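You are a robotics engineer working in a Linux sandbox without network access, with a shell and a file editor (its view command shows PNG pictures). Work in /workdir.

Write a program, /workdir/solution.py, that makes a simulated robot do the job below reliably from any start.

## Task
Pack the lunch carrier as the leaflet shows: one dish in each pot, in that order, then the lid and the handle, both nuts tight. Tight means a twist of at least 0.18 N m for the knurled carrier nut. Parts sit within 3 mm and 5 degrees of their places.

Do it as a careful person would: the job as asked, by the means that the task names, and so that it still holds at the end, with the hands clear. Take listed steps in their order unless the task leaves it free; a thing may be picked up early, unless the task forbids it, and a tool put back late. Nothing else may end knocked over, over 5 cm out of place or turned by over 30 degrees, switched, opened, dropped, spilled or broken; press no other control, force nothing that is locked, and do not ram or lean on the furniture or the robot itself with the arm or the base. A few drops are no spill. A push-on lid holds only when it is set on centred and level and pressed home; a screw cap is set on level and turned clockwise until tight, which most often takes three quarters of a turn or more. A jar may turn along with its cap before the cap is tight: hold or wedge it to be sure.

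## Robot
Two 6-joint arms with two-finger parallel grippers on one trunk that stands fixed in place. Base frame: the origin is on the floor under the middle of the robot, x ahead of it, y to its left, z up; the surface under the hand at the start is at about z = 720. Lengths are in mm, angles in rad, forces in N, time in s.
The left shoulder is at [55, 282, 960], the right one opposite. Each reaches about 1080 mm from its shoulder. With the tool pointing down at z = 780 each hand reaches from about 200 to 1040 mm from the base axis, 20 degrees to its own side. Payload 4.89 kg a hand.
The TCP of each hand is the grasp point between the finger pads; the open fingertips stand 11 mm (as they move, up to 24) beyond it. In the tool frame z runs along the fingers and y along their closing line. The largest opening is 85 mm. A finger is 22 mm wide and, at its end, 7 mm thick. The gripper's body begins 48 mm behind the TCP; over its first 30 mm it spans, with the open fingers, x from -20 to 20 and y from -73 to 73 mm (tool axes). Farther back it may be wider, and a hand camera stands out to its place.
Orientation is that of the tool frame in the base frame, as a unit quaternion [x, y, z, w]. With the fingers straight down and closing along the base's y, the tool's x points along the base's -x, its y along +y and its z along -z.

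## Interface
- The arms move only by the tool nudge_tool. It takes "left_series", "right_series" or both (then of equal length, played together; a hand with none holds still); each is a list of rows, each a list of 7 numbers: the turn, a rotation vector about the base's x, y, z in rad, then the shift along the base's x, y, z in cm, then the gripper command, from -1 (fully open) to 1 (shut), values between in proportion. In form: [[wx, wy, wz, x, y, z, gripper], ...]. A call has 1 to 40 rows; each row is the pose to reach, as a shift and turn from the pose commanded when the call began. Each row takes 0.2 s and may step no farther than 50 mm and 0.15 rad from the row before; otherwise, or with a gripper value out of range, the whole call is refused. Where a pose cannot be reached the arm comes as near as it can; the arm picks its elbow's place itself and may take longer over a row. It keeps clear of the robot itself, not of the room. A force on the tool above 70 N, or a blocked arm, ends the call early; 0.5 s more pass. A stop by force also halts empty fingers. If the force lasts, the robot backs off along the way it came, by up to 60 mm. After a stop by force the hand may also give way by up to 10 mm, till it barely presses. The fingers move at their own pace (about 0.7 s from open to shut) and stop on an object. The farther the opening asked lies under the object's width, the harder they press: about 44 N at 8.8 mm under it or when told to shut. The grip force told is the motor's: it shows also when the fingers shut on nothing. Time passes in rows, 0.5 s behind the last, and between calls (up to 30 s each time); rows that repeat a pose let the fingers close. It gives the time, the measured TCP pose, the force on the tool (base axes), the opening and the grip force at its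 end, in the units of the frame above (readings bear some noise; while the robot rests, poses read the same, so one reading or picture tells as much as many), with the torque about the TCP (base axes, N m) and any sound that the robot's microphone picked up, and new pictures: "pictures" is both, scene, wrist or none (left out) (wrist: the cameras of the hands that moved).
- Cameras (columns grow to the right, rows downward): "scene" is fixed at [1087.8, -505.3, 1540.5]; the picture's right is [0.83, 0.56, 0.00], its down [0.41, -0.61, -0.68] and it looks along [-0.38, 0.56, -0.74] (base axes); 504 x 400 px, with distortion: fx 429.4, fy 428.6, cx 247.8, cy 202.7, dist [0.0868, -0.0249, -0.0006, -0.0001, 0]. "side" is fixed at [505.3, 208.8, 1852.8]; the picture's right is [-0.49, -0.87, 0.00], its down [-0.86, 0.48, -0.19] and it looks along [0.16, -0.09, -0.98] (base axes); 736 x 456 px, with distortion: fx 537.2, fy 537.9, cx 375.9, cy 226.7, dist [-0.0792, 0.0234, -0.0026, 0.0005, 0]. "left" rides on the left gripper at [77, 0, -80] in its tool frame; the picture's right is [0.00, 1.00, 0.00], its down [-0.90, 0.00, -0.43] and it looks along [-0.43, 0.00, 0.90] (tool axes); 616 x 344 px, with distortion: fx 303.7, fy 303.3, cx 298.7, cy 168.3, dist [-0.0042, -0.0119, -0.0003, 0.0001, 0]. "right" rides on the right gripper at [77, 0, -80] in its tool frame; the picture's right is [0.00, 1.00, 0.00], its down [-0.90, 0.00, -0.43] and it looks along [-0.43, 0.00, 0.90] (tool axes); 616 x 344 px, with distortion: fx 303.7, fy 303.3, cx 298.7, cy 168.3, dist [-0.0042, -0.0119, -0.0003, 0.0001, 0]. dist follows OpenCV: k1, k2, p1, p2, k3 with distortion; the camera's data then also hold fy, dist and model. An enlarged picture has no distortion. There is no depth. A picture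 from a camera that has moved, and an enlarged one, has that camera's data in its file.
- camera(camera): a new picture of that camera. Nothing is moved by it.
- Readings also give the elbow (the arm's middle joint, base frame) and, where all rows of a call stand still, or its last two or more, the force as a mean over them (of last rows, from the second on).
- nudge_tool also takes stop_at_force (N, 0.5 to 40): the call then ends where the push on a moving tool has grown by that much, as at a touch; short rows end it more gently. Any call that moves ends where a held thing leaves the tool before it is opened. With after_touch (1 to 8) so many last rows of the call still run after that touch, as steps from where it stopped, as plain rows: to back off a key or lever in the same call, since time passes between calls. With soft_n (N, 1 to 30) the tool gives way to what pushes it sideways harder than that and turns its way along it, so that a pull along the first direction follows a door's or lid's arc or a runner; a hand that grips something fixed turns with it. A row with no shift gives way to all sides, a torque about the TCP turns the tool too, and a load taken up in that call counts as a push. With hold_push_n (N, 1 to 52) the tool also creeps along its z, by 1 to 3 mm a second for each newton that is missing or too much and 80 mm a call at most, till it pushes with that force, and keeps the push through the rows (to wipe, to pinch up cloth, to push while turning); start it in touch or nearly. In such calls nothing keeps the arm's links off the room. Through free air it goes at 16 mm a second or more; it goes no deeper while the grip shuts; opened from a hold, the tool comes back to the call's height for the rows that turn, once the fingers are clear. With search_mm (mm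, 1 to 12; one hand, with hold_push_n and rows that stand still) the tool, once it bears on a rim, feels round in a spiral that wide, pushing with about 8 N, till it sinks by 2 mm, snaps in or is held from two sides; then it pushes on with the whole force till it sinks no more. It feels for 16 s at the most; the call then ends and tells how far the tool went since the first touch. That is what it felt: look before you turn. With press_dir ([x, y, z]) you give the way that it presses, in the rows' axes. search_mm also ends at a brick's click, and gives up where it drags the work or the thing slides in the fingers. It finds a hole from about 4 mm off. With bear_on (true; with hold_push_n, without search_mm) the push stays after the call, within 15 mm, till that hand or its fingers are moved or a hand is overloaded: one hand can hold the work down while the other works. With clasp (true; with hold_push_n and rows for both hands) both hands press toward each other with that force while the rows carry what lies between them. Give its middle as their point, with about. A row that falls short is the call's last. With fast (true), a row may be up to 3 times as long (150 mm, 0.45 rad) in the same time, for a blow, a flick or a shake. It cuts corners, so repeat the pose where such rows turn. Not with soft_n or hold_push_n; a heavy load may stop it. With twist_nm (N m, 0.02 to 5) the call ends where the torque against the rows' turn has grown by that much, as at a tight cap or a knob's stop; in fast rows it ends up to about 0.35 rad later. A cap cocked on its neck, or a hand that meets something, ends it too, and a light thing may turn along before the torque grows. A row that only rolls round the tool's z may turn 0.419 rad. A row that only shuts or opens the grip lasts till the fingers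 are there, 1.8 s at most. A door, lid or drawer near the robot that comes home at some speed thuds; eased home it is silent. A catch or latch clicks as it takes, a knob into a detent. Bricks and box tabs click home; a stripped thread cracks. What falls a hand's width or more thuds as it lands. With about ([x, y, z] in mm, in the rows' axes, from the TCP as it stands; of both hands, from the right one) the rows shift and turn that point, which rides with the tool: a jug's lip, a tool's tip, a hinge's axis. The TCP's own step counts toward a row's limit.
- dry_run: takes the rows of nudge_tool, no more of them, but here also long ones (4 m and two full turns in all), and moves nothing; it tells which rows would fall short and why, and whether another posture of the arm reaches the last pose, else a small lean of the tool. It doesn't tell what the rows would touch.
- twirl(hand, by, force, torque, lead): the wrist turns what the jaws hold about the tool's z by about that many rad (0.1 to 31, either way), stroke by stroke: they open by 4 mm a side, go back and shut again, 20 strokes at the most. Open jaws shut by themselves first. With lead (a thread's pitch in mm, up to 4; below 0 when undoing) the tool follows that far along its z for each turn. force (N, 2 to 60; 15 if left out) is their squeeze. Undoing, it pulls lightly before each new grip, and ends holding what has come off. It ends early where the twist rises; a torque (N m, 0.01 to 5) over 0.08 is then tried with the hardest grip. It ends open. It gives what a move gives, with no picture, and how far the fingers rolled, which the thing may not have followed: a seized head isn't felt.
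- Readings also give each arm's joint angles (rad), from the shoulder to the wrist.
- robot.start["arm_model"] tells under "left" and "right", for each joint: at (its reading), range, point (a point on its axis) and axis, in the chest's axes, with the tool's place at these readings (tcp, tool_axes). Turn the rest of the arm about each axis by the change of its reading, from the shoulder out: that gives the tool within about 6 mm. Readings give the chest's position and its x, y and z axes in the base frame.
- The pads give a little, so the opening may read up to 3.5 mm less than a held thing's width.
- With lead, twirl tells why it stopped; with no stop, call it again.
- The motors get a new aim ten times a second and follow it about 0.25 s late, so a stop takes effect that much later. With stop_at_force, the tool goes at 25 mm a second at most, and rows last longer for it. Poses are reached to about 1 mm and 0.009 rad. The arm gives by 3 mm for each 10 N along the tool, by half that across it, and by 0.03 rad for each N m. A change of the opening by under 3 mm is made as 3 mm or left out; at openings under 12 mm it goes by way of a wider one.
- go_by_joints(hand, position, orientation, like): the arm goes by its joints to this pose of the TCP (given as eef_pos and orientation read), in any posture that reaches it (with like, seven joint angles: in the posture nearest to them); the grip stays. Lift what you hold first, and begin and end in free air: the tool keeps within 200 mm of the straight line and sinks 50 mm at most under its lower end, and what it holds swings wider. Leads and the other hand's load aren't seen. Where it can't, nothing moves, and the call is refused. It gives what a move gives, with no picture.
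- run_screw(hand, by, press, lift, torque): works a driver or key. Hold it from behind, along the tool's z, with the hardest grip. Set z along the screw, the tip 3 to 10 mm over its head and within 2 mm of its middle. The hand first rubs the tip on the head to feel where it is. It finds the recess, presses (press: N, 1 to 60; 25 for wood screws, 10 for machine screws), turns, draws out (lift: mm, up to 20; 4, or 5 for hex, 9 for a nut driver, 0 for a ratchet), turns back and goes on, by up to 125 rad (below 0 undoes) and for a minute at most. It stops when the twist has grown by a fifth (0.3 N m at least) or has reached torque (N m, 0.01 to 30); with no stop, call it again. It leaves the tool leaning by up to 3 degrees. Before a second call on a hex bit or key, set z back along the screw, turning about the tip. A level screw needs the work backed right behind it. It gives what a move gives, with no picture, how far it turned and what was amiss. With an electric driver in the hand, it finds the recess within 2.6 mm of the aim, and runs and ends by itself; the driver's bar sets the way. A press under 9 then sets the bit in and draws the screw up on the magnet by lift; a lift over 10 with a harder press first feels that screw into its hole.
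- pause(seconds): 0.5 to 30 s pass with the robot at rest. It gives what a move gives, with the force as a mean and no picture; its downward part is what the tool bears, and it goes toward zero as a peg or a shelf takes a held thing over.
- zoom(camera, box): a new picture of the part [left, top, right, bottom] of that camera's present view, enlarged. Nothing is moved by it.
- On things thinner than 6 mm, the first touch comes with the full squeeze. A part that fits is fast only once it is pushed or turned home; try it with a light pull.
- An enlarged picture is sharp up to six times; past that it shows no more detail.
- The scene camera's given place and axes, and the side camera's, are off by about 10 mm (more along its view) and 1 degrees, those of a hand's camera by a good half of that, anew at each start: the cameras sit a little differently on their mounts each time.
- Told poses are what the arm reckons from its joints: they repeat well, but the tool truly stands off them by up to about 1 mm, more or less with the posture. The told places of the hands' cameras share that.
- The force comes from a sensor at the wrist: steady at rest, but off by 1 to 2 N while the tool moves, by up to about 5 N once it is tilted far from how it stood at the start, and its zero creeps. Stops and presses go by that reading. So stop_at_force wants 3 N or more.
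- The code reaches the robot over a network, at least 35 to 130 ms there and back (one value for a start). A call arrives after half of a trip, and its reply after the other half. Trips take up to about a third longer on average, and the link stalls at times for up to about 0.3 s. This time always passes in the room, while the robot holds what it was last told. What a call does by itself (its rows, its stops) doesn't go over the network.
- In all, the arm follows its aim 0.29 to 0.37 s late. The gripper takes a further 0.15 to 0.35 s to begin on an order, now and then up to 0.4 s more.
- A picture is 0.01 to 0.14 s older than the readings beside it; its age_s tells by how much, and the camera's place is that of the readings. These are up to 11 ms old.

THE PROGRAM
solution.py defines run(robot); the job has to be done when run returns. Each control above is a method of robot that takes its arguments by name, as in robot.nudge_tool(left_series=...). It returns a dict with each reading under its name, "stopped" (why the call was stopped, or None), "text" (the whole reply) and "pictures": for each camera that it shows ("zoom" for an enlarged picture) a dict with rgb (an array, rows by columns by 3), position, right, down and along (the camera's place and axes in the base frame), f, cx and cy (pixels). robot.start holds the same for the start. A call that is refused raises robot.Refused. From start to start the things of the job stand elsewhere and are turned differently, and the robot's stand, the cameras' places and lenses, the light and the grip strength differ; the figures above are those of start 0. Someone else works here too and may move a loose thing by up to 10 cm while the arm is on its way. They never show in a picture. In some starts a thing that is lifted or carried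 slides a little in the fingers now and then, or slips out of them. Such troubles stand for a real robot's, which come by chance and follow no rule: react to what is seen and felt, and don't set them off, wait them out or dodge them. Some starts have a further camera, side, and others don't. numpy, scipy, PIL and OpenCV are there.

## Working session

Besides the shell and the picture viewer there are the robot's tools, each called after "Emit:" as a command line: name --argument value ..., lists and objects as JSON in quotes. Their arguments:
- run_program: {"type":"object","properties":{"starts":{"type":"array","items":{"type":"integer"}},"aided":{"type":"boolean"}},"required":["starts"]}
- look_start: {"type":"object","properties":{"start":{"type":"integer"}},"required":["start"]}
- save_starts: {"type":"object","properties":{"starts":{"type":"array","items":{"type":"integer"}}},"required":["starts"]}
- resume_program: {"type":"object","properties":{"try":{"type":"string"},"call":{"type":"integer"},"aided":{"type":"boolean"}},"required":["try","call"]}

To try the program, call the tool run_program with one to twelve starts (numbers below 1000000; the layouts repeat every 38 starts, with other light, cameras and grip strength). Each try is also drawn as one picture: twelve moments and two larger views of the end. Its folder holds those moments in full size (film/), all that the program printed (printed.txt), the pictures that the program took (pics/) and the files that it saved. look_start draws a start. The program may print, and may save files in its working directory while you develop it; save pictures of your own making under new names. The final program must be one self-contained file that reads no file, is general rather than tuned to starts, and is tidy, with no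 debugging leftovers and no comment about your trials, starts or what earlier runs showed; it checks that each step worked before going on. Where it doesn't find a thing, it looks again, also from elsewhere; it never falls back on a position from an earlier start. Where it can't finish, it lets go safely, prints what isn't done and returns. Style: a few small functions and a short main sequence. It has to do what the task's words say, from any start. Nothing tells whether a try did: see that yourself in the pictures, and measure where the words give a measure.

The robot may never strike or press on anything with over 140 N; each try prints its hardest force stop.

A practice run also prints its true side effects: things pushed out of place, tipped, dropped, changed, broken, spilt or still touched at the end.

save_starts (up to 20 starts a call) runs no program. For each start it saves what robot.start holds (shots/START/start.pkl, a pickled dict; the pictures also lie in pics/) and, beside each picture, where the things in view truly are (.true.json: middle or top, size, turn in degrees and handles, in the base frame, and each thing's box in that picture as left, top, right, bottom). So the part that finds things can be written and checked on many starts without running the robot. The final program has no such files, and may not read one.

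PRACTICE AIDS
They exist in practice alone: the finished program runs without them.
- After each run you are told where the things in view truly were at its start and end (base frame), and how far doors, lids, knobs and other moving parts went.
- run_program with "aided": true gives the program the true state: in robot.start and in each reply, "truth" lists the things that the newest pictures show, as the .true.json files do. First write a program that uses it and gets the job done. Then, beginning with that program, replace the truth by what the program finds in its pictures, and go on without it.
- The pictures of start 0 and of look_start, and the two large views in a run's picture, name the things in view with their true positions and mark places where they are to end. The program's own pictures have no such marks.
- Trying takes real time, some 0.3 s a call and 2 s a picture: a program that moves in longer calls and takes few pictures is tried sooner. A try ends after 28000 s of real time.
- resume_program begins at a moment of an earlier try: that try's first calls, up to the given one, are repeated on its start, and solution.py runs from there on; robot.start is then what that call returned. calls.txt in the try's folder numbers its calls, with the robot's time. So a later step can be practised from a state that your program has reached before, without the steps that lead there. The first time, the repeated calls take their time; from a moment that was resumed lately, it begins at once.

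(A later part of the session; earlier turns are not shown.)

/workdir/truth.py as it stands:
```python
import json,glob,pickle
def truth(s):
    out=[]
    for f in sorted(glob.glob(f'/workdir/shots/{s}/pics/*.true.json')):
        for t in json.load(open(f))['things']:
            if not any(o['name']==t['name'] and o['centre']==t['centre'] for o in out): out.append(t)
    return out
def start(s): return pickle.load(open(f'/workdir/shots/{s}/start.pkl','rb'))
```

```bash
cd /workdir; cat src/a_shapes.py
```

```text
"""Packs the lunch carrier: four pots with a dish in each, the lid, the handle and two nuts.

The parts are found by colour and measured by fitting their shapes to the edges in the hand
cameras' pictures. Lengths are in mm and angles in rad; a pose is a 4 x 4 matrix.
"""
import math
from contextlib import suppress
from dataclasses import dataclass, replace
from functools import lru_cache
from itertools import combinations, islice

import cv2
import numpy as np
from numpy.linalg import inv, norm
from scipy.optimize import least_squares
from scipy.spatial.transform import Rotation

X, Y, Z = np.eye(3)


class Trouble(Exception):
    """A step did not work, and may be tried again."""


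class GiveUp(Exception):
    """The job cannot be finished."""


# ---------------------------------------------------------------- geometry

def pose(place=(0, 0, 0), turn=(0, 0, 0)):
    T = np.eye(4)
    T[:3, :3] = Rotation.from_rotvec(turn).as_matrix()
    T[:3, 3] = place
    return T


def turned(angle, axis=Z):
    return pose(turn=angle * axis)


def apply(T, points):
    return np.asarray(points, float) @ np.swapaxes(T[..., :3, :3], -1, -2) + (
        T[:3, 3] if T.ndim == 2 else T[:, None, :3, 3])


def unit(v):
    return v / np.maximum(norm(v, axis=-1, keepdims=True), 1e-9)


def rotvec(T):
    return Rotation.from_matrix(T[:3, :3]).as_rotvec()


def swing(a, b):
    """The shortest turn from direction a to direction b."""
    return unit(np.cross(a, b)) * math.acos(np.clip(a @ b, -1, 1))


def tilt(T):
    return math.acos(np.clip(T[2, 2], -1, 1))


def heading(T):
    return math.atan2(T[1, 0] - T[0, 1], T[0, 0] + T[1, 1])


def levelled(T, pivot):
    """T turned level about this point of its own."""
    return pose(apply(T, pivot), swing(T[:3, 2], Z)) @ pose(turn=rotvec(T)) @ pose(-pivot)


def raised(T, height):
    return pose(height * Z) @ T


def distance(a, b):
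    return norm(a[:3, 3] - b[:3, 3])


def around(count):
    return (np.arange(count) - count // 2) * math.tau / count


def circle(radius, z, count=64):
    a = around(count)
    return np.column_stack([radius * np.cos(a), radius * np.sin(a), np.full(count, z)])


@dataclass(eq=False)
class Piece:
    """A convex body of revolution, perhaps with a bore."""
    profile: list       # (radius, height) pairs
    T: np.ndarray = None
    bore: float = -1
    rings: list = ()    # (radius, height) of the circles that show on its top or underside
    outline: float = 0  # how far its outline can be trusted to show: polished flanks mirror the table
    weight: float = 1   # of its edges in a fit

    def __post_init__(self):
        self.T = pose() if self.T is None else self.T
        radii, heights = zip(*self.profile)
        self.tube = np.r_[inv(self.T).ravel(), self.bore, max(radii), min(heights), max(heights)]
        self.skin = apply(self.T, np.vstack([circle(r, z) for r, z in self.profile]))
        self.loops = [(apply(self.T, circle(r, z)), self.T[:3, 2] * (1 if z > min(heights) else -1))
                      for r, z in self.rings]


def rod(start, end, radius, **more):
    line = np.subtract(end, start)
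    return Piece([(radius, 0), (radius, norm(line))], pose(start, swing(Z, unit(line))), **more)


def tubes(pieces, T):
    """The pieces at pose T as plain tubes, one a row: base-to-tube matrix, radii and heights."""
    rows = np.array([piece.tube for piece in pieces])
    rows[:, :16] = (rows[:, :16].reshape(-1, 4, 4) @ inv(T)).reshape(-1, 16)
    return rows


def blocked(solids, eye, points):
    """For each tube and point, whether the tube stands between the point and the eye."""
    frames, (bore, radius, low, high) = solids[:, :16].reshape(-1, 4, 4), solids[:, 16:].T[..., None]
    a = apply(frames, points)
    d = apply(frames, [eye]) - a + 1e-9
    first, last = np.clip(np.sort([(low + 0.3 - a[..., 2]) / d[..., 2],
                                   (high - 0.3 - a[..., 2]) / d[..., 2]], axis=0), 0, 1)
    aa, ad, dd = (p[..., 0] * q[..., 0] + p[..., 1] * q[..., 1] for p, q in ((a, a), (a, d), (d, d)))
    r0, r1, least = (np.sqrt(abs(aa + 2 * t * ad + t * t * dd))
                     for t in (first, last, np.clip(-ad / dd, first, last)))
    return (last > first) & (least < radius - 0.3) & (np.maximum(r0, r1) > bore + 0.3)


def clearance(solids, points):
    """The least distance from any of the points to any of the tubes."""
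    frames, (bore, radius, low, high) = solids[:, :16].reshape(-1, 4, 4), solids[:, 16:].T[..., None]
    a = apply(frames, points)
    r, z = np.hypot(a[..., 0], a[..., 1]), a[..., 2]
    return np.maximum(np.maximum(r - radius, bore - r), np.maximum(low - z, z - high)).min(initial=99)


# ---------------------------------------------------------------- the parts

BOARD = 730                     # about the height of what the parts stand on
DOWN = turned(math.pi, Y)       # fingers straight down, the camera on the robot's side
ROD_X, ROD_TOP = 68, 171.5      # the frame's rods; each part's x runs through its two ears
POT_SEAT, POT_STEP, POT_FLOOR, LID_SEAT, HANDLE_SEAT = 6, 34, 6, 142, 150
NUT_START, NUT_SEAT, NUT_PITCH = 160, 153.5, 1.0


def fingertip(width):
    """How far the fingertips stand beyond the TCP at this opening."""
    return 24 - 57.15 * (0.9948 - math.sqrt(1 - (width / 114.3 - 0.102) ** 2))


@dataclass
class Grip:
    width: float        # of what is between the fingers
    squeeze: float      # the opening to ask for
    wide: float         # the opening to come with, where there is room
    loose: float        # the opening to let go with
    point: tuple        # where the pads meet the part
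    bite: float         # how far the fingertips reach past that point
    ways: list          # turns of the whole grasp: (about the part's axis, of the hand, lean, its axis)
    tighter: float = 0      # how much more to squeeze a dish that gave no hold
    wedged: bool = False    # the fingers are set to their gap first, and then slid down over it

    def pose(self, swivel, spin, lean, axis):
        """The tool's pose in the part's frame."""
        rise = 5 * abs(math.sin(lean))      # keeps the corner of a leaning finger off the table
        return (turned(swivel) @ pose(self.point + (rise if abs(lean) < 2 else -3 - rise) * Z) @ turned(spin)
                @ turned(lean, axis) @ DOWN @ pose((self.bite - fingertip(self.width)) * Z))


@dataclass(eq=False)
class Kind:
    name: str
    pieces: list        # its origin is the middle of its foot
    colour: tuple       # log red/green, log blue/green and log brightness, against the wood
    patch: tuple        # radius and height of the patch that has this colour
    grip: Grip
    spins: int          # in how many ways, turned about its axis, it may be taken and put down
    entry: float = None     # the height at which a rod enters it
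    shading: float = 1      # how much brightness counts in its edges, beside colour
    slack: float = 1.6      # by how many pixels its edges may stray from the model's
    rescue: Grip = None     # to get it out of a bad place or posture, where that takes another grip

    def __post_init__(self):
        self.points = np.vstack([piece.skin[::4] for piece in self.pieces])
        self.middle = Z * self.points[:, 2].max() / 2
        self.radius = norm(self.points - self.middle, axis=1).max()
        self.eared = self.spins <= 2


def ears(radius, top, tab, outline=0):
    return [piece for side in (1, -1) for piece in (
        Piece([(radius, top - 4), (radius, top)], pose(side * ROD_X * X), 4, [(radius, top), (4, top)], outline),
        Piece([(6.5, top - 4), (6.5, top + 1)], pose(side * tab * X)))]


def leaning(most, swivels=(0,), spins=(0,), axis=Y):
    sizes = 0, 0.1, 0.2, 0.3, 0.45, 0.6, 0.8, 1, 1.15, 1.3, 1.6, 1.9, 2.3, 2.5, 2.7, 2.85, 3
    leans = sorted({side * lean for lean in sizes for side in (1, -1) if lean <= most})
    return [(swivel, spin, lean, axis) for lean in leans for swivel in swivels for spin in spins]


def dish(name, pieces, colour, width, squeeze, tighter, height, wedged=False):
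    grip = Grip(width, squeeze, width + 16, width + 6, (0, 0, height), max(height - 6, 6), leaning(1.0), tighter, wedged)
    return Kind(name, pieces, colour, (width / 2 - 1, 20), grip, 24, shading=0.35, slack=2.6)


THREADS = [Piece([(3.05, 150), (3.05, ROD_TOP - 1), (2.2, ROD_TOP)], pose(s * ROD_X * X), outline=1) for s in (1, -1)]
FRAME = Kind('frame', [Piece([(58, 0), (58, 6)], rings=[(58, 6)])] + THREADS + [
    piece for s in (1, -1) for piece in (rod((s * ROD_X, 0, 6), (s * ROD_X, 0, 150), 2.85, outline=1),
                                         Piece([(11, 0), (11, 7)], pose(s * 60 * X)))],
             (-0.2, 0.32, 0.2), (58, 6), None, 1)
POT = Kind('pot', [Piece([(54.05, 35.5), (54.05, 37.4)], bore=50.9, rings=[(54.05, 37.4), (50.9, 37.4)]),
                   Piece([(53.5, 4), (53.5, 35.5)], bore=51, rings=[(54.05, 35.5), (50.9, 35.5)], weight=0.6),
                   Piece([(49, 0), (49, 6)])] + ears(9.5, 30, 59),
           (-0.18, 0.26, 0.25), (50, 20),
           Grip(5, 0, 30, 16, (0, 52.3, 28), 8, leaning(0.3, (0, 0.2, -0.2), around(2))), 2, entry=26)
POT.rescue = replace(POT.grip, ways=leaning(0.6, (0, 0.45, -0.45, 0.9, -0.9), around(2)))
LID = Kind('lid', [Piece([(55, 4), (55, 7)], rings=[(55, 6.7)]), Piece([(49, 0), (49, 4)]),
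                   Piece([(11, 18), (11, 26.5), (9.5, 28)], outline=0.5), Piece([(7.5, 7), (7.5, 18)])]
           + ears(9.5, 8, 57), (-0.48, 0.84, -0.25), (55, 8),
           Grip(22, 0, 45, 36, (0, 0, 22), 9, leaning(0.45, spins=[math.pi / 2])), 2, entry=4)
HANDLE = Kind('handle', [Piece([(7, -31), (8.75, -20), (8.75, 20), (7, 31)], pose(52.5 * Z, swing(Z, X)), outline=1)] + [
    piece for s in (1, -1) for piece in (rod((s * 36, 0, 11), (s * 33, 0, 52), 2.2, outline=0.3),
                                         rod((s * 54, 0, 3), (s * 36, 0, 11), 2.2, outline=0.3))] + ears(12, 4, 56, 0.7),
              (0.5, 0.17, -0.43), (14, 55),
              Grip(17.5, 0, 36, 30, (0, 0, 52.5), 14, leaning(0.45, axis=X)), 2, entry=0,
              rescue=Grip(72, 0, 85, 85, (0, 0, 42), 4, leaning(1.9, spins=[math.pi / 2])))
NUT = Kind('nut', [Piece([(13.5, 7), (13.5, 16)], rings=[(13.5, 7), (13.5, 16)], outline=0.7),
                   Piece([(6, 0), (6, 7)], rings=[(6, 0)], outline=0.7),
                   Piece([(3, 0), (3, 16)], rings=[(3, 0), (3, 16)], weight=2)], (0.08, -0.46, -0.3), (13.5, 12),
           Grip(27, 24, 42, 35, (0, 0, 11.5), 4, leaning(3)), 24, entry=0, shading=0.6)
DISHES = [
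    dish('corn cake', [Piece([(26, 0), (28, 4.6), (27.8, 15), (25.4, 18.5), (19, 23)], outline=1)],
         (-0.14, 0.05, 0.42), 56, 50.3, 1.5, 11),
    dish('pork patty', [Piece([(25.2, 0), (27, 4.8), (27, 13.4), (26, 16.2), (23, 20)], outline=1)],
         (0.17, 0.13, -0.35), 54, 52.1, 0.2, 11, wedged=True),
    dish('sauce tub', [Piece([(24.5, 17.7), (24.5, 22)], outline=1), Piece([(18.6, 0), (23.4, 17.7)], outline=1)],
         (-0.75, -0.13, -0.08), 49, 47, 0.4, 18),
    dish('flan', [Piece([(27, 19), (27, 20)], rings=[(27, 20), (23.9, 20)]), Piece([(21, 0), (25.5, 19)])],
         (0.15, -0.5, 0.03), 54, 48, 0.6, 18)]


class Part:
    """One thing: its pose is kept relative to what carries it, a hand or the frame, if any."""

    def __init__(self, kind):
        self.kind, self.on, self.local = kind, None, None
        self.home = self.seat = None        # where it was picked up, and its place in the frame
        self.grip, self.misses = kind.grip, 0

    @property
    def known(self):
        return self.local is not None and getattr(self.on, 'known', True)

    @property
    def T(self):
        return self.local if self.on is None else self.on.T @ self.local

    @T.setter
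    def T(self, T):
        self.local = T if self.on is None else inv(self.on.T) @ T

    def rest_on(self, carrier):
        T, self.on = self.T, carrier
        self.T = T

    @property
    def middle(self):
        return apply(self.T, self.kind.middle)

    @property
    def points(self):
        return apply(self.T, self.kind.points)


def solids_of(parts):
    return np.vstack([np.empty((0, 20))] + [tubes(part.kind.pieces, part.T) for part in parts])


@lru_cache(maxsize=None)
def gripper(width):
    """The gripper's pieces and points on their surfaces, in the tool frame."""
    tip, bars = fingertip(width), []
    for side in (1, -1):
        for half, out, back, radius in ((11, 4, 4, 4), (11, 5, 12, 5), (11, 6, 21, 6), (11, 7, 31, 7),
                                        (20, 14, 47, 13)):
            bars.append((np.array([-half, side * (width / 2 + out), tip - back]), 2 * half * X, radius))
        bars.append((np.array([-20, side * (width / 3 + 27), -58]), 40 * X, 18))
    bars += [(np.array([-57, 0, -98]), 157 * X, 25), (-132 * Z, 60 * Z, 38), (-260 * Z, 130 * Z, 46)]
    pieces = [rod(start, start + line, radius) for start, line, radius in bars]
    points = [apply(piece.T, circle(radius, z, max(8, radius)))
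              for piece, (_, line, radius) in zip(pieces, bars)
              for z in np.linspace(0, norm(line), int(norm(line) / max(7, radius / 2)) + 1)]
    return pieces, np.vstack(points)
```

```bash
cd /workdir; cat src/b_sight.py src/c_hand.py
```

```text
# ---------------------------------------------------------------- seeing

WORK_AREA, CELL = ((460, 1080), (-560, 700)), 3     # where parts are looked for, and how finely
GOOD_MATCH, FAIR_MATCH = 0.6, 0.5


def camera_pose(picture):
    axes = Rotation.from_matrix(np.column_stack([picture[k] for k in ('right', 'down', 'along')]))
    return pose(picture['position'], axes.as_rotvec())


class View:
    """One undistorted picture of a hand camera, as log colour ratios and log brightness."""

    def __init__(self, picture, hand):
        red, green, blue = cv2.split(cv2.GaussianBlur(np.log(picture['rgb'].astype(np.float32) + 12), (0, 0), 1))
        self.colour = cv2.merge([red - green, blue - green, (red + green + blue) / 3])
        self.f, self.centre = picture['f'], np.array([picture['cx'], picture['cy']])
        self.hand, self.told = hand, camera_pose(picture)
        self.hidden_by = self.fingers = tubes(gripper(round(hand.width))[0][:12], hand.T)

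    def behind(self, parts):
        """This view, minding what these parts hide."""
        self.hidden_by = np.vstack([self.fingers, solids_of(parts)])
        return self

    @property
    def eye(self):
        return self.told @ self.hand.mount

    def pixels(self, seen):
        return seen[..., :2] / np.maximum(seen[..., 2:], 1) * self.f + self.centre

    def project(self, points):
        return self.pixels(apply(inv(self.eye), points))

    def contains(self, pixels):
        return np.all((pixels > 3) & (pixels < np.array(self.colour.shape[1::-1]) - 4), axis=-1)

    def sample(self, pixels):
        return cv2.remap(self.colour, pixels.astype(np.float32), None, cv2.INTER_LINEAR,
                         borderMode=cv2.BORDER_REPLICATE)


def contours(kind, M, view):
    """Points on the part's outlines and rings, each with its normal in the picture, weight and piece."""
    eye, found = inv(M)[:3, 3], [np.zeros((0, 7))]
    for index, piece in enumerate(kind.pieces):
        loops = [(ring, 1) for ring, facing in piece.loops if unit(eye - ring[0]) @ facing > 0.15]
        if piece.outline:
            hull = cv2.convexHull(view.pixels(apply(M, piece.skin)).astype(np.float32), returnPoints=False)
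            loops.append((piece.skin[hull.ravel()], piece.outline))
        for loop, weight in loops:
            loop = np.vstack([loop, loop[:1]])
            steps = np.diff(view.pixels(apply(M, loop)), axis=0)
            arc = np.r_[0, np.cumsum(norm(steps, axis=1) + 1e-6)]
            count = int(np.clip(arc[-1] / 8, 18, 64))
            at = (np.arange(count) + 0.5) * arc[-1] / count
            found.append(np.column_stack([np.interp(at, arc, column) for column in loop.T] + [
                unit(steps[np.searchsorted(arc, at) - 1]) @ [[0, -1], [1, 0]],
                np.full(count, weight * piece.weight), np.full(count, index)]))
    return np.vstack(found)


def trace(kind, T, view):
    """The part's edges that this view should show: points, pixels, normals and weights."""
    rows = contours(kind, inv(view.eye) @ T, view)
    points = apply(T, rows[:, :3])
    pixels = view.project(points)
    hidden = blocked(np.vstack([tubes(kind.pieces, T), view.hidden_by]), view.eye[:3, 3], points)
    hidden[rows[:, 6].astype(int), np.arange(len(rows))] = False
    keep = ~hidden.any(axis=0) & view.contains(pixels)
    return rows[keep, :3], pixels[keep], rows[keep, 3:5], rows[keep, 5]


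def contrast(kind, step):
    return norm(step * np.float32([1.5, 1.5, kind.shading]), axis=-1)


def nearest_edges(kind, view, pixels, normals, reach):
    """For each point, the offset along its normal of a strong edge near it, and that edge's strength."""
    s = np.arange(-reach - 1, reach + 1.01, 0.5)
    line = pixels[:, None] + s[:, None] * normals[:, None]
    profile = sum(view.sample(line + k * normals[:, None, ::-1] * [1, -1]) for k in (-2, 0, 2)) / 3
    slope, s = contrast(kind, profile[:, 2:] - profile[:, :-2]), s[2:-2]
    before, here, after = slope[:, :-2], slope[:, 1:-1], slope[:, 2:]
    peaks = np.where((here >= before) & (here > after), here, 0)
    best = np.arange(len(pixels)), np.argmax(np.sqrt(peaks) * np.exp(-(s / reach) ** 2), axis=1)
    bend = np.minimum((before - 2 * here + after)[best], -1e-9)
    return s[best[1]] + np.clip(0.25 * (before - after)[best] / bend, -0.5, 0.5), peaks[best]


def fit(kind, views, T, reaches=(9, 6, 5, 4, 3, 2), free=(1,) * 6, with_mount=False):
    """Moves T, and perhaps the camera's mount, till the part's edges lie on those in the views.

    free tells which turns and shifts of T, in the part's axes, are allowed.
    """
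    for reach in reaches:
        stiffness = np.diag(np.where(np.r_[free, [with_mount] * 6], np.tile([40] * 3 + [0.03] * 3, 2), 1e12))
        pull = np.zeros(12)
        for view in views:
            points, pixels, normals, weights = trace(kind, T, view)
            if len(points) < 6:
                continue
            offsets, strengths = nearest_edges(kind, view, pixels, normals, reach)
            M = inv(view.eye) @ T
            seen = apply(M, points)
            g = np.column_stack([normals, -np.sum(normals * seen[:, :2], 1) / seen[:, 2]]) * view.f / seen[:, 2:]
            h = g @ M[:3, :3]
            J = np.hstack([np.cross(points, h), h, -np.cross(seen, g), -g])
            weights = weights * np.minimum(strengths / 0.08, 1) / (1 + (offsets / (0.35 * reach)) ** 2)
            stiffness += J.T @ (J * weights[:, None])
            pull += J.T @ (weights * offsets)
        step = np.linalg.solve(stiffness, pull)
        T = T @ pose(step[3:6], step[:3])
        if with_mount:
            views[0].hand.mount = views[0].hand.mount @ pose(step[9:], step[6:9])
    return T


def match(kind, views, T, slack=None):
    """The share of the part's edges that lie on an edge of the picture, in the worst view."""
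    shares = []
    for view in views:
        _, pixels, normals, weights = trace(kind, T, view)
        if len(pixels) < 8:
            return 0
        offsets, strengths = nearest_edges(kind, view, pixels, normals, 4)
        hits = np.minimum(strengths / 0.04, 1) / (1 + (offsets / (slack or kind.slack)) ** 4)
        shares.append(np.average(hits, weights=weights))
    return min(shares)


def polish(kind, views, first, free=(1,) * 6):
    """Shakes a fit loose from neighbouring edges: of many fits from nearby, the sharpest is kept."""
    T, best = first, match(kind, views, first, 1)
    for size in (1, 2.5) * 30:
        turn, shift = (size * np.random.normal(size=6) * free).reshape(2, 3)
        start = T @ turned(heading(inv(T) @ first)) @ pose(shift, turn / kind.radius)
        shaken = fit(kind, views, start, (5 + 2 * size, 5, 3, 2, 2), free)
        score = match(kind, views, shaken, 1)
        if score > best:
            best, T = score, shaken
    return T


def best_shift(kind, T, view, reach):
    """The shift in pixels that lays the part's edges best on those of the picture."""
    _, pixels, normals, _ = trace(kind, T, view)
    if len(pixels) < 6:
        return np.zeros(2)
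    some, s = slice(None, None, 1 + len(pixels) // 110), np.arange(-reach, reach + 1, 2.0)
    shifts = np.stack(np.meshgrid(s, s), axis=-1).reshape(-1, 1, 2)
    outer, inner = (view.sample(shifts + (pixels + k * normals)[some]) for k in (1.5, -1.5))
    return shifts[np.argmax(np.minimum(contrast(kind, outer - inner), 0.25).mean(axis=1)), 0]


def align(kind, views, T, reach=48, with_mount=False):
    """A coarse fit from farther off, by shifting only."""
    middle, mount = apply(T, kind.middle), views[0].hand.mount
    aims = [view.project(middle) + best_shift(kind, T, view, reach) for view in views]

    def misses(p):
        change = pose(p[3:6], p[6:] / 100) if with_mount else np.eye(4)
        return np.concatenate([view.pixels(apply(inv(view.eye @ change), middle + p[:3])) - aim
                               for view, aim in zip(views, aims)] + [p * np.repeat([0.2, 0.2, 2], 3)])

    p = least_squares(misses, np.zeros(9)).x
    if with_mount:
        views[0].hand.mount = mount @ pose(p[3:6], p[6:] / 100)
    return pose(p[:3]) @ T


def best_spin(kind, views, T):
    """T turned about its own axis till the ears or rods lie on edges."""
    def evidence(spun):
        total = 0
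        for view in views:
            _, pixels, normals, _ = trace(kind, spun, view)
            line = pixels[:, None] + np.array([-2.5, 2.5])[:, None] * normals[:, None]
            ends = view.sample(line) if len(line) else np.zeros((1, 2, 3))
            total += np.minimum(contrast(kind, ends[:, 1] - ends[:, 0]), 0.25).mean()
        return total
    return max((T @ turned(a / 2) for a in around(72)), key=evidence)


def postures(kind):
    """The ways in which the part may lie, the likeliest first."""
    if kind is FRAME:
        return [turned(a / 2) for a in around(12)]
    if kind is HANDLE:
        return [turned(a / 2) for a in around(48)] + [turned(a) @ turned(1.65, X) for a in around(72)]
    tilts = {NUT: [0.3, 0.72, 1.1, 1.57, math.pi], DISHES[2]: [0.4, 0.9, 1.3]}.get(kind, [0.2, 0.45])
    return [np.eye(4)] + [turned(a) @ turned(lean, X) for lean in tilts for a in around(8)]


def nearest_spin(kind, T, wanted):
    """The pose that looks like T and is turned most like the wanted one."""
    angle = heading(inv(T) @ wanted)
    return T @ turned(round(angle / math.pi) * math.pi if kind.eared else angle)


def settle(kind, views, T):
    """The final fit. What may as well stand level is taken to stand level."""
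    T = fit(kind, views, T, (6, 4, 3, 2) * 3)
    level = fit(kind, views, levelled(T, kind.middle), (6, 4, 3, 2), (0, 0, 1, 1, 1, 1))
    return level if match(kind, views, level, 1.6) > match(kind, views, T, 1.6) - 0.04 else T


def sunk(kind, T):
    return apply(T, kind.points)[:, 2].min() < BOARD - 15


def recognise(kind, views, guess, enough):
    """The best pose of such a part near the guess, and how well it matches."""
    pivot, reach = (kind.grip.point[2] * Z, 64) if kind is HANDLE else (kind.middle, 48)
    best = fit(kind, views, guess)
    score = 0 if sunk(kind, best) else match(kind, views, best)
    for posture in [pose(turn=rotvec(guess))] + postures(kind):
        if score > enough:
            break
        T = fit(kind, views, align(kind, views, pose(apply(guess, pivot)) @ posture @ pose(-pivot), reach))
        if kind.eared and kind is not HANDLE:
            T = fit(kind, views, best_spin(kind, views, T))
        share = match(kind, views, T)
        if share > score + 0.01 and not sunk(kind, T):
            best, score = T, share
    best = settle(kind, views, best)
    return best, match(kind, views, best)


def locate(part, views, enough):
    """Recognises the part near where it was. A dish that was pinched in vain may be dented, and so smaller."""
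    kind, scales = part.kind, (0.97, 0.94) if part.misses else ()
    shapes = [replace(kind, pieces=[replace(piece, T=np.diag([s, s, 1, 1])) for piece in kind.pieces]) for s in scales]
    return max((recognise(shape, views, part.T, enough) for shape in [kind] + shapes), key=lambda result: result[1])


def table_map(view, height, area):
    """The picture laid flat on the plane at this height, and where it shows that plane."""
    grid = np.stack(np.meshgrid(*(np.arange(*span, CELL) for span in area), [height], indexing='ij'), axis=-1)[:, :, 0]
    pixels = view.project(grid)
    hidden = blocked(view.fingers, view.eye[:3, 3], grid[::4, ::4].reshape(-1, 3)).any(axis=0)
    hidden = cv2.resize(hidden.reshape(grid[::4, ::4].shape[:2]).astype(np.float32), grid.shape[1::-1])
    return grid, view.sample(pixels), view.contains(pixels) & (hidden == 0)


def wood_colour(views):
    maps = [table_map(view, BOARD, ((600, 950), (-300, 450))) for view in views]
    colours = np.vstack([colour[shown] for _, colour, shown in maps])
    return np.median(colours[(colours[:, 0] > 0.05) & (colours[:, 1] < -0.1)], axis=0)


def table_end(view):
    """The y at which the wood ends on the left, where the table meets a wall."""
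    grid, colours, shown = table_map(view, BOARD - 10, ((550, 850), (300, 800)))
    wooden = shown & ((colours - view.hand.wood) @ (X - Y) > -0.3)
    return grid[0, wooden.sum(axis=0) > 0.4 * np.maximum(shown.sum(axis=0), 20), 1].max(initial=300)


def likeness(kind, colours, view):
    spread = np.array([0.07, 0.1, 0.25]) + 0.2 * np.abs(kind.colour)
    return np.exp(-np.sum(((colours - view.hand.wood - kind.colour) / spread) ** 2, axis=-1) / 2)


def plausible(kind, views, T):
    """Whether such a part can be at T: not in the table and, if it is a small one, of the right colour."""
    radius, height = kind.patch
    patch = apply(T, np.vstack([circle(share * radius, height, 16) for share in (0.4, 0.7)]))
    likely = max(likeness(kind, np.median(view.sample(view.project(patch)[None])[0], axis=0), view) for view in views)
    return not sunk(kind, T) and (kind in (FRAME, POT, LID) or likely > 0.15)


def sightings(kind, views, foot):
    """Places where such a part's foot may be, by the colour and size of its patch, the best first."""
    radius, height = kind.patch
    r = norm(np.indices((61, 61)) - 30, axis=0) * CELL / radius
    disc, ring = (np.float32(mask / mask.sum()) for mask in (r < 0.85, (r > 1.2) & (r < 1.5)))
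    best = 0
    for view in views:
        grid, colours, shown = table_map(view, foot + height, WORK_AREA)
        best = np.maximum(best, cv2.filter2D(np.float32(likeness(kind, colours, view) * shown), -1, disc - ring))
    while best.max() > 0.04:
        near = norm(grid - grid[np.unravel_index(np.argmax(best), best.shape)], axis=-1) < kind.radius
        yield np.average(grid[near], axis=0, weights=np.maximum(best[near] - best.max() / 2, 0)) - height * Z
        best[near] = 0


# ---------------------------------------------------------------- the arms

SAFE_HEIGHT = BOARD + 255       # here the hand and its load clear everything
LONGEST, MOST_SPIN, MOST_LEAN = 810, 2.35, 1.2
ARM_RADIUS = 68                 # with a margin
PARKING = np.array([420, 330, SAFE_HEIGHT + 65])    # the left hand's; the other hand keeps 300 mm from it
EMPTY = 0.3                     # N: the grip force reads less with nothing between the fingers
FINGER_STEP = 3.2               # about the least that the opening can change by
FINEST = 0.42                   # mm a pixel: pictures are enlarged no further


def attitude(T):
    """The tool's lean from straight down, about x and y, and its spin about the vertical."""
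    lean = swing(-Z, T[:3, 2])
    return np.r_[lean[:2], heading(pose(turn=-lean) @ T @ DOWN)]


def tool(place, lean_x=0, lean_y=0, spin=0):
    return pose(place, (lean_x, lean_y, 0)) @ turned(spin) @ DOWN


def backed(T, length):
    return T @ pose(-length * Z)


class Hand:
    def __init__(self, robot, side):
        self.robot, self.side, self.out = robot, side, 1 if side == 'left' else -1
        self.shoulder = np.add(robot.start['chest position'], robot.start['arm_model'][side]['point'][0])
        self.read(robot.start)
        self.opening, self.load, self.wall = 85, None, math.inf
        self.lens = robot.start['pictures'][side]
        self.camera = inv(self.T) @ camera_pose(self.lens)
        self.mount, self.wood = np.eye(4), None     # the camera's error in place, and its colour of wood

    def read(self, reply):
        place, turn, self.push, self.moment, self.width, self.force = (
            reply[f'{self.side}_{name}']
            for name in ('eef_pos', 'orientation', 'wrist_force', 'moment', 'grip_width', 'grip_force'))
        self.T = pose(place, Rotation.from_quat(turn).as_rotvec())

    def wrist(self, T):
        """The wrist's three joints for this pose, from the tool to the forearm."""
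        last = T[:3, 3] - 242 * T[:3, 2]
        x, y, _ = last - self.shoulder
        bearing = math.atan2(y, x) + self.out * math.asin(134 / max(math.hypot(x, y), 134))
        across = np.array([-math.sin(bearing), math.cos(bearing), 0])
        middle = last - 100 * unit(np.cross(T[:3, 2], across))
        return np.array([last, middle, middle + self.out * 134 * across])

    def stretch(self, T):
        return norm(self.wrist(T)[2] - self.shoulder)

    def strain(self, T):
        """How awkward this pose is; infinite if it is out of reach, or too near the wall or the other hand."""
        *lean, spin = attitude(T)
        stretch, room = self.stretch(T), self.wall - self.wrist(T)[:, 1].max() - ARM_RADIUS
        crowded = norm(T[:2, 3] - PARKING[:2] * (1, -self.out)) < 300
        if stretch > LONGEST or room < 0 or crowded or abs(spin) > MOST_SPIN or norm(lean) > MOST_LEAN:
            return math.inf
        return (max(stretch - 765, 0) + max(60 - room, 0)) / 25 + 0.3 * abs(spin) + 1.5 * norm(lean)

    def eased(self, T):
        """The pose, leaning as much as it takes to be in reach."""
        axis = unit(np.cross(T[:3, 3] - self.shoulder, Z))
        leans = [pose(T[:3, 3], lean * axis) @ pose(turn=rotvec(T)) for lean in np.arange(0, 0.9, 0.03)]
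        return next((U for U in leans if self.stretch(U) <= LONGEST), leans[-1])

    def play(self, steps, **guard):
        """Runs through these (pose, opening) steps in one call. Tells why it stopped, if it did."""
        rows = [np.r_[rotvec(T @ inv(self.T)), (T - self.T)[:3, 3] / 10,
                      np.clip(1 - (opening - 0.4) / 42.55, -1, 1)].tolist() for T, opening in steps]
        reply = self.robot.nudge_tool(**{self.side + '_series': rows}, **guard)
        self.read(reply)
        self.opening = steps[-1][1]
        return reply['stopped']

    def grip(self, opening):
        if opening != self.opening:
            self.play([(self.T, opening)] * 2)

    def mean_force(self):
        forces = [self.force]
        for _ in range(4):
            self.read(self.robot.pause(seconds=0.5))
            forces.append(self.force)
        return np.mean(forces)

    def close_gently(self, width, gap):
        """Closes from this width by small steps: fingers that come at speed dent soft food."""
        for opening in np.arange(gap, width + 1, FINGER_STEP)[::-1]:
            self.play([(self.T, opening)] * 5)

    def wedge(self, at, axis):
        """Slides the set fingers down over a dish by short steps, till they hold it well or it resists."""
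        free = self.push
        for height in np.arange(10.5, -2, -1.5):
            self.play([(pose(height * axis) @ at, self.opening)] * 3)
            if self.force > 3 or math.dist(self.push, free) > 4.5:
                return

    def holds(self, part):
        if part.kind in DISHES:
            return self.force > 2 * EMPTY or self.mean_force() > EMPTY
        return self.force > 4 * EMPTY and abs(self.width - part.grip.width) < 3

    def go(self, goal, step=40, touch=None):
        """Moves straight to the goal, by step mm a row. With touch, tells whether that force ended the move."""
        for _ in range(12):
            here, there = (np.r_[T[:3, 3], attitude(T)] for T in (self.T, goal))
            turn = norm((there - here)[3:5]) + abs(there - here)[5]
            count = math.ceil(max(distance(self.T, goal) / step, turn / 0.14, 1))
            line = np.linspace(here, there, count + 1)[1:21]
            steps = [(tool(p[:3], *p[3:]), self.opening) for p in line]
            stopped = self.play(steps + steps[-1:], **({'stop_at_force': touch} if touch else {}))
            if self.load and not self.holds(self.load):
                raise Trouble(f'the {self.load.kind.name} slipped out of the fingers')
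            if stopped and 'left the tool' not in stopped:
                if touch:
                    return True
                raise Trouble(f'the {self.side} arm was stopped: {stopped}')
            if not stopped and count == len(line):
                break
        if distance(self.T, goal) > 6:
            raise Trouble(f'the {self.side} arm fell short')
        return False

    def feel(self):
        """Presses down lightly and feels round in a spiral, till the held part drops over the rod."""
        self.play([(self.T, self.opening)] * 3, hold_push_n=5, search_mm=5, press_dir=[0, 0, -1])

    def aloft(self, T):
        return self.eased(raised(T, max(SAFE_HEIGHT - T[2, 3], 0)))

    def travel(self, goal):
        """Goes up, across and down."""
        if norm((goal - self.T)[:2, 3]) > 40:
            for T in (self.T, goal):
                if T[2, 3] < SAFE_HEIGHT - 5:
                    self.go(self.aloft(T))
        self.go(goal)

    def park(self):
        home = tool(PARKING * (1, self.out, 1))
        if distance(self.T, home) > 10:
            self.travel(home)

    def look(self, points=None, margin=12):
        """A picture, enlarged about these points if any are given."""
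        size = np.array(self.lens['rgb'].shape[1::-1])
        middle, share = size / 2, 1
        if points is not None:
            seen = apply(inv(self.T @ self.camera @ self.mount), points)
            scale = self.lens['f'] / np.maximum(seen[:, 2:], 20)
            pixels = seen[:, :2] * scale + (self.lens['cx'], self.lens['cy'])
            low, high = np.clip([pixels.min(axis=0) - margin * scale.mean(), pixels.max(axis=0) + margin * scale.mean()],
                                0, size)
            middle, share = (low + high) / 2, np.clip(max(*(high - low) / size, FINEST * scale.mean()), 1 / 6, 1)
        corner = np.clip(middle - share * size / 2, 0, size - share * size)
        reply = self.robot.zoom(camera=self.side, box=np.r_[corner, corner + share * size].round(2).tolist())
        return View(reply['pictures']['zoom'], self)

    def calibrate(self, kind, foot):
        """Finds how the camera truly sits, from pictures of one part. Tells whether that worked."""
        low = foot + 215 * Z
        stations = [tool(low, spin=spin) for spin in (0, 2, -2)] + [tool(low + 185 * Z)]
        for spin, pitch in ((0, 0.5), (self.out * math.pi / 2, -0.3)):
            aimed = turned(spin) @ turned(pitch, Y) @ DOWN
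            stations.append(pose(foot + kind.middle - apply(aimed @ self.camera, (430 - 150 * max(pitch, 0)) * Z)) @ aimed)
        self.travel(stations[0])
        views = []
        for station in stations:
            self.go(self.eased(station))
            views.append(self.look(foot + circle(78, 20), 25))
        results = []
        for depth in (0, -9, 9, -18, 18):
            self.mount = pose(depth * Z)
            T = best_spin(kind, views[:3], align(kind, views, pose(foot), with_mount=True))
            T = fit(kind, views, T, (14, 11, 9, 6, 5, 4, 3, 2, 2), with_mount=True)
            results.append((match(kind, views, T), self.mount))
        score, mount = max(results, key=lambda result: result[0])
        self.mount = mount if score > 0.7 else np.eye(4)
        return score > 0.7
```

```bash
cd /workdir; cat dev/t65.py dev/build.py dev/lib.py dev/sub.py; ls runs | tail -20; ls runs/054_start333 runs/054_start306; df -h . | tail -1; ps aux --sort=-%cpu | head -5
```

```text
"""offline planning test: python t65.py MODE SEED  (modes: plain, handle, nut, pot, lid, dish)"""
import lib; from lib import *
G=vars(lib); mode=sys.argv[1]; rng=np.random.default_rng(int(sys.argv[2])); np.random.seed(1)
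class R: start=pickle.load(open('shots/0/start.pkl','rb'))
steps=[]
def pick(table,hand,part,grasp,start): part.T=start; steps.append('%s%s'%(hand.side[0],np.round(attitude(start@grasp),1).tolist())); G['_g']=grasp
def set_down(hand,part,end):
    steps[-1]+='>%s t%.1f'%(np.round(attitude(end@G['_g']),1).tolist(),tilt(end))
    if part.kind is NUT and 0.3<tilt(end)<2: end=resting(NUT,np.r_[end[:2,3],730],0.72,math.atan2(end[0,2],-end[1,2]))
    part.T=end
def insert(table,hand,part,seat): part.T=table.frame.T@seat; steps[-1]+=' IN'; G['_p']=part
def release(hand,onto=None):
    if onto: G['_p'].rest_on(onto)
G.update(pick=pick,set_down=set_down,insert=insert,release=release,let_go=lambda t:None,print=lambda *a:steps.append('!'))
Table.see=lambda *a:None
def build(s):
    t=Table(R); ts=truth(s)
    for K in [FRAME,POT,LID,HANDLE,NUT]+DISHES:
        for p,q in zip([p for p in t.parts if p.kind is K],[q for q in ts if q['name'].endswith(K.name)]):
            c=np.array(q['centre'],float); T=turned(math.radians(q['yaw']))
            if q['tilt']>3: T=turned(0 if K is POT else rng.uniform(0,6.28))@turned(-math.radians(q['tilt']),X)@turned(rng.uniform(0,6.28))
            p.T=pose(c)@T@pose(-K.middle)
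            if K is FRAME: p.T=pose((*c[:2],729),math.radians(q['yaw'])*Z)
    t.hands[0].wall=max(t.frame.T[1,3]+rng.uniform(570,620),max(p.T[1,3] for p in t.pots if p.known)+120)
    Table.survey=lambda *a:[None]; Table.calibrate=Table.find=lambda *a:None; G['table_end']=lambda v:t.hands[0].wall
    t.take_stock(); return t
def scatter(t,part,lean,reach):
    f=t.frame.T[:3,3]
    for _ in range(500):
        a=rng.uniform(0,6.28); p=part.T[:3,3]+reach*math.sqrt(rng.random())*np.array([math.cos(a),math.sin(a),0]); p[2]=730 if abs(p[0]-f[0]+40)<140 else 720
        T=resting(part.kind,p,lean,rng.uniform(0,6.28))
        if clearance(solids_of(t.others(part)),apply(T,part.kind.points))>3 and p[0]>f[0]-210 and p[1]<t.hands[0].wall-70 and norm(p[:2]-f[:2])>70: part.T=T; return
bad=0; t0=time.time()
for s in range(38):
    try: t=build(s)
    except Exception as e: print(s,'skip',repr(e)); continue
    left=math.copysign(1,t.frame.T[1,0])
    todo=list(stacking_list(t))+[(n,pose((side*ROD_X,0,NUT_START))) for n,side in zip(t.nuts,(-left,left))]
    for part,seat in todo:
        k=part.kind; steps.clear()
        chosen={'handle':k is HANDLE,'nut':k is NUT,'pot':k is POT,'lid':k is LID,'dish':k in DISHES,'plain':True,'left':part is t.pots[-1]}[mode]
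        if not chosen: part.T=t.frame.T@seat; part.rest_on(t.frame); continue
        if mode not in('plain','left'): scatter(t,part,{'handle':1.63,'nut':rng.choice([0,0.72,math.pi])}.get(mode,0),{'nut':130,'handle':100}.get(mode,80))
        was=part.T
        try: pack(t,part,seat); ok=True
        except GiveUp: ok=False; bad+=1; part.T=t.frame.T@seat; part.rest_on(t.frame)
        if not ok or len(steps)>int(sys.argv[3]): print(s,'OK' if ok else 'FAIL',k.name,was[:3,3].round(),'frame',t.frame.T[:2,3],'wall %.0f'%t.hands[0].wall,'up',was[:3,2].round(1),' | '.join(steps[:5]),len(steps),flush=True)
print(mode,'failures',bad,'%.0fs'%(time.time()-t0))
"""build.py [dev [RUN CALL]] : concatenates src into solution.py"""
import sys,glob,pickle,numpy as np
s=''.join(open(f).read() for f in sorted(glob.glob('/workdir/src/*.py')))
if len(sys.argv)>1:
    s+=open('/workdir/dev/wrap.py').read(); res=st=None
    def plain(x):
        if isinstance(x,np.ndarray): return x.tolist()
        if isinstance(x,dict): return {k:plain(v) for k,v in x.items()}
        if isinstance(x,(list,tuple)): return [plain(v) for v in x]
        return x
    if len(sys.argv)>3:
        res=pickle.dumps(plain(pickle.load(open(f'/workdir/runs/{sys.argv[2]}/log.pkl','rb'))['states'][int(sys.argv[3])]))
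        s0=pickle.load(open('/workdir/shots/0/start.pkl','rb')); st=pickle.dumps({k:s0[k] for k in('arm_model','chest position')})
    s+=f'_RESUME={res!r}\n_START={st!r}\n'
    if len(sys.argv)>4: s+=open(sys.argv[4]).read()
open('/workdir/solution.py','w').write(s); compile(s,'solution.py','exec'); print(len(s.split('\n')),'lines')
import sys,glob,pickle,time,os
os.environ.setdefault('OMP_NUM_THREADS','1'); os.environ.setdefault('OPENBLAS_NUM_THREADS','1')
sys.path.insert(0,'/workdir')
for f in sorted(glob.glob('/workdir/src/*.py')): exec(compile(open(f).read(),f,'exec'))
from truth import truth
np.set_printoptions(precision=2,suppress=True,linewidth=200)
class FakeHand:
    def __init__(s): s.mount=np.eye(4); s.wood=np.zeros(3)
def kind_of(name):
    for k in [FRAME,POT,LID,HANDLE,NUT]+DISHES:
        if name.endswith(k.name): return k
def tpose(t): return pose([*t['centre'][:2],t['centre'][2]-t['size'][2]/2],Z*math.radians(t['yaw']))
def load6(run):
    hands={'left':FakeHand(),'right':FakeHand()}; out=[]
    for e in pickle.load(open(run+'/log.pkl','rb')):
        pic=dict(e['pic']); pic['rgb']=cv2.imdecode(pic['rgb'],1)
        if e['tag']=='pair':
            k=norm(np.array(e['t']['centre'])-pic['position'])/pic['f']/float(os.environ.get('MMPX',0.42))
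            if k<1:
                pic['rgb']=cv2.resize(pic['rgb'],None,fx=k,fy=k,interpolation=cv2.INTER_AREA); pic['f']*=k; pic['cx']=(pic['cx']+.5)*k-.5; pic['cy']=(pic['cy']+.5)*k-.5
        h=hands[e['side']]; h.T=np.eye(4); h.T[:3,:3]=e['R']; h.T[:3,3]=e['p']; h.width=e['w']
        v=View(pic,h); v.rgb=pic['rgb']; v.tag,v.t,v.side=e['tag'],e['t'],e['side']; out.append(v)
    return out
def draw(kind,T,v,scale=1,im=None):
    if im is None: im=cv2.resize(v.rgb,None,fx=scale,fy=scale,interpolation=cv2.INTER_CUBIC)
    for p in trace(kind,T,v)[1]: cv2.circle(im,tuple(np.round(((p+.5)*scale-.5)*16).astype(int)),12,(255,0,255),-1,cv2.LINE_AA,4)
    return im
def tile(ims,out,cols=3):
    h=max(i.shape[0] for i in ims); w=max(i.shape[1] for i in ims)
    W=np.zeros((h*((len(ims)+cols-1)//cols),w*cols,3),np.uint8)
    for k,i in enumerate(ims): W[h*(k//cols):h*(k//cols)+i.shape[0],w*(k%cols):w*(k%cols)+i.shape[1]]=i
    if os.path.exists(out): os.remove(out)
    cv2.imwrite(out,W[...,::-1])
def loadlog(run):
    L=pickle.load(open('/workdir/runs/'+run+'/log.pkl','rb')); L.setdefault('pix',{})
    for f in glob.glob('/workdir/runs/'+run+'/pix*.pkl'): L['pix'].update(pickle.load(open(f,'rb')))
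    def view(n,mount,hidden):
        pic=dict(L['pix'][n]); pic['rgb']=cv2.imdecode(pic['rgb'],1)
        h=FakeHand(); h.T,h.width,h.mount,h.side=pic['T'],pic['width'],mount,pic['side']
        v=View(pic,h); v.rgb=pic['rgb']; v.hidden_by=hidden; v.n=n; return v
    for e in L['log']:
        e['get']=lambda e=e:[view(*x) for x in e['views']]; e['run']=run; e['K']=kind_of(e['kind']); e['n']=e['views'][-1][0]
        ts=[t for t in e['truth'] if t['name'].endswith(e['kind'])]
        e['t']=min(ts,key=lambda t:norm(apply(e['T'],e['K'].middle)-t['centre'])) if ts else None
    return L['log']
def crop(kind,T,v,size=400,marks=True,pad=1.35):
    p=v.project(apply(T,kind.points)); c=(p.max(0)+p.min(0))/2; r=(p.max(0)-p.min(0)).max()/2*pad; k=size/2/r
    im=cv2.warpAffine(v.rgb,np.array([[k,0,size/2-k*c[0]],[0,k,size/2-k*c[1]]]),(size,size),flags=cv2.INTER_CUBIC)
    if marks:
        for q in trace(kind,T,v)[1]: cv2.circle(im,tuple(np.round(((q-c)*k+size/2)*16).astype(int)),20,(255,0,255),-1,cv2.LINE_AA,4)
    return im
def sub(p,*pairs):
    p='/workdir/'+p; s=open(p).read()
    for a,b in pairs:
        assert s.count(a)==1,(p,a,s.count(a)); s=s.replace(a,b)
    open(p,'w').write(s)
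def redo(p,start,end,new):
    p='/workdir/'+p; s=open(p).read(); assert s.count(start)==1,(start,s.count(start)); i=s.index(start); j=s.index(end,i+1) if end else len(s)
    open(p,'w').write(s[:i]+new+s[j:])
053_start191
053_start242
053_start278
053_start279
053_start292
053_start294
053_start295
053_start300
054_start304
054_start306
054_start316
054_start317
054_start319
054_start321
054_start323
054_start325
054_start330
054_start333
054_start338
054_start341
runs/054_start306:
calls.txt
film
film.png
log.pkl
log.txt
pics
pix0.pkl
pix160.pkl
pix240.pkl
pix80.pkl
printed.txt
solution.py

runs/054_start333:
calls.txt
film
film.png
log.pkl
log.txt
pics
pix0.pkl
pix160.pkl
pix80.pkl
printed.txt
solution.py
/dev/vda        252G  5.8G   76G   8% /
USER       PID %CPU %MEM    VSZ   RSS TTY      STAT START   TIME COMMAND
root         1  0.4  0.3  65232 13316 ?        S<Ll Jan01   3:20 /process_api --firecracker-init --addr 0.0.0.0:2024 --max-ws-buffer-size 32768 --block-local-connections --log-vsock-port 5002 --control-vsock-port 5001 --listen-vsock-port 2024 --tcp-readiness-only --auth-required
root      5091  0.1  0.0      0     0 ?        I    02:54   0:00 [kdamond.0]
root      5105  0.0  0.0      0     0 ?        I    02:56   0:00 [kworker/1:0-cgroup_pidlist_destroy]
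```

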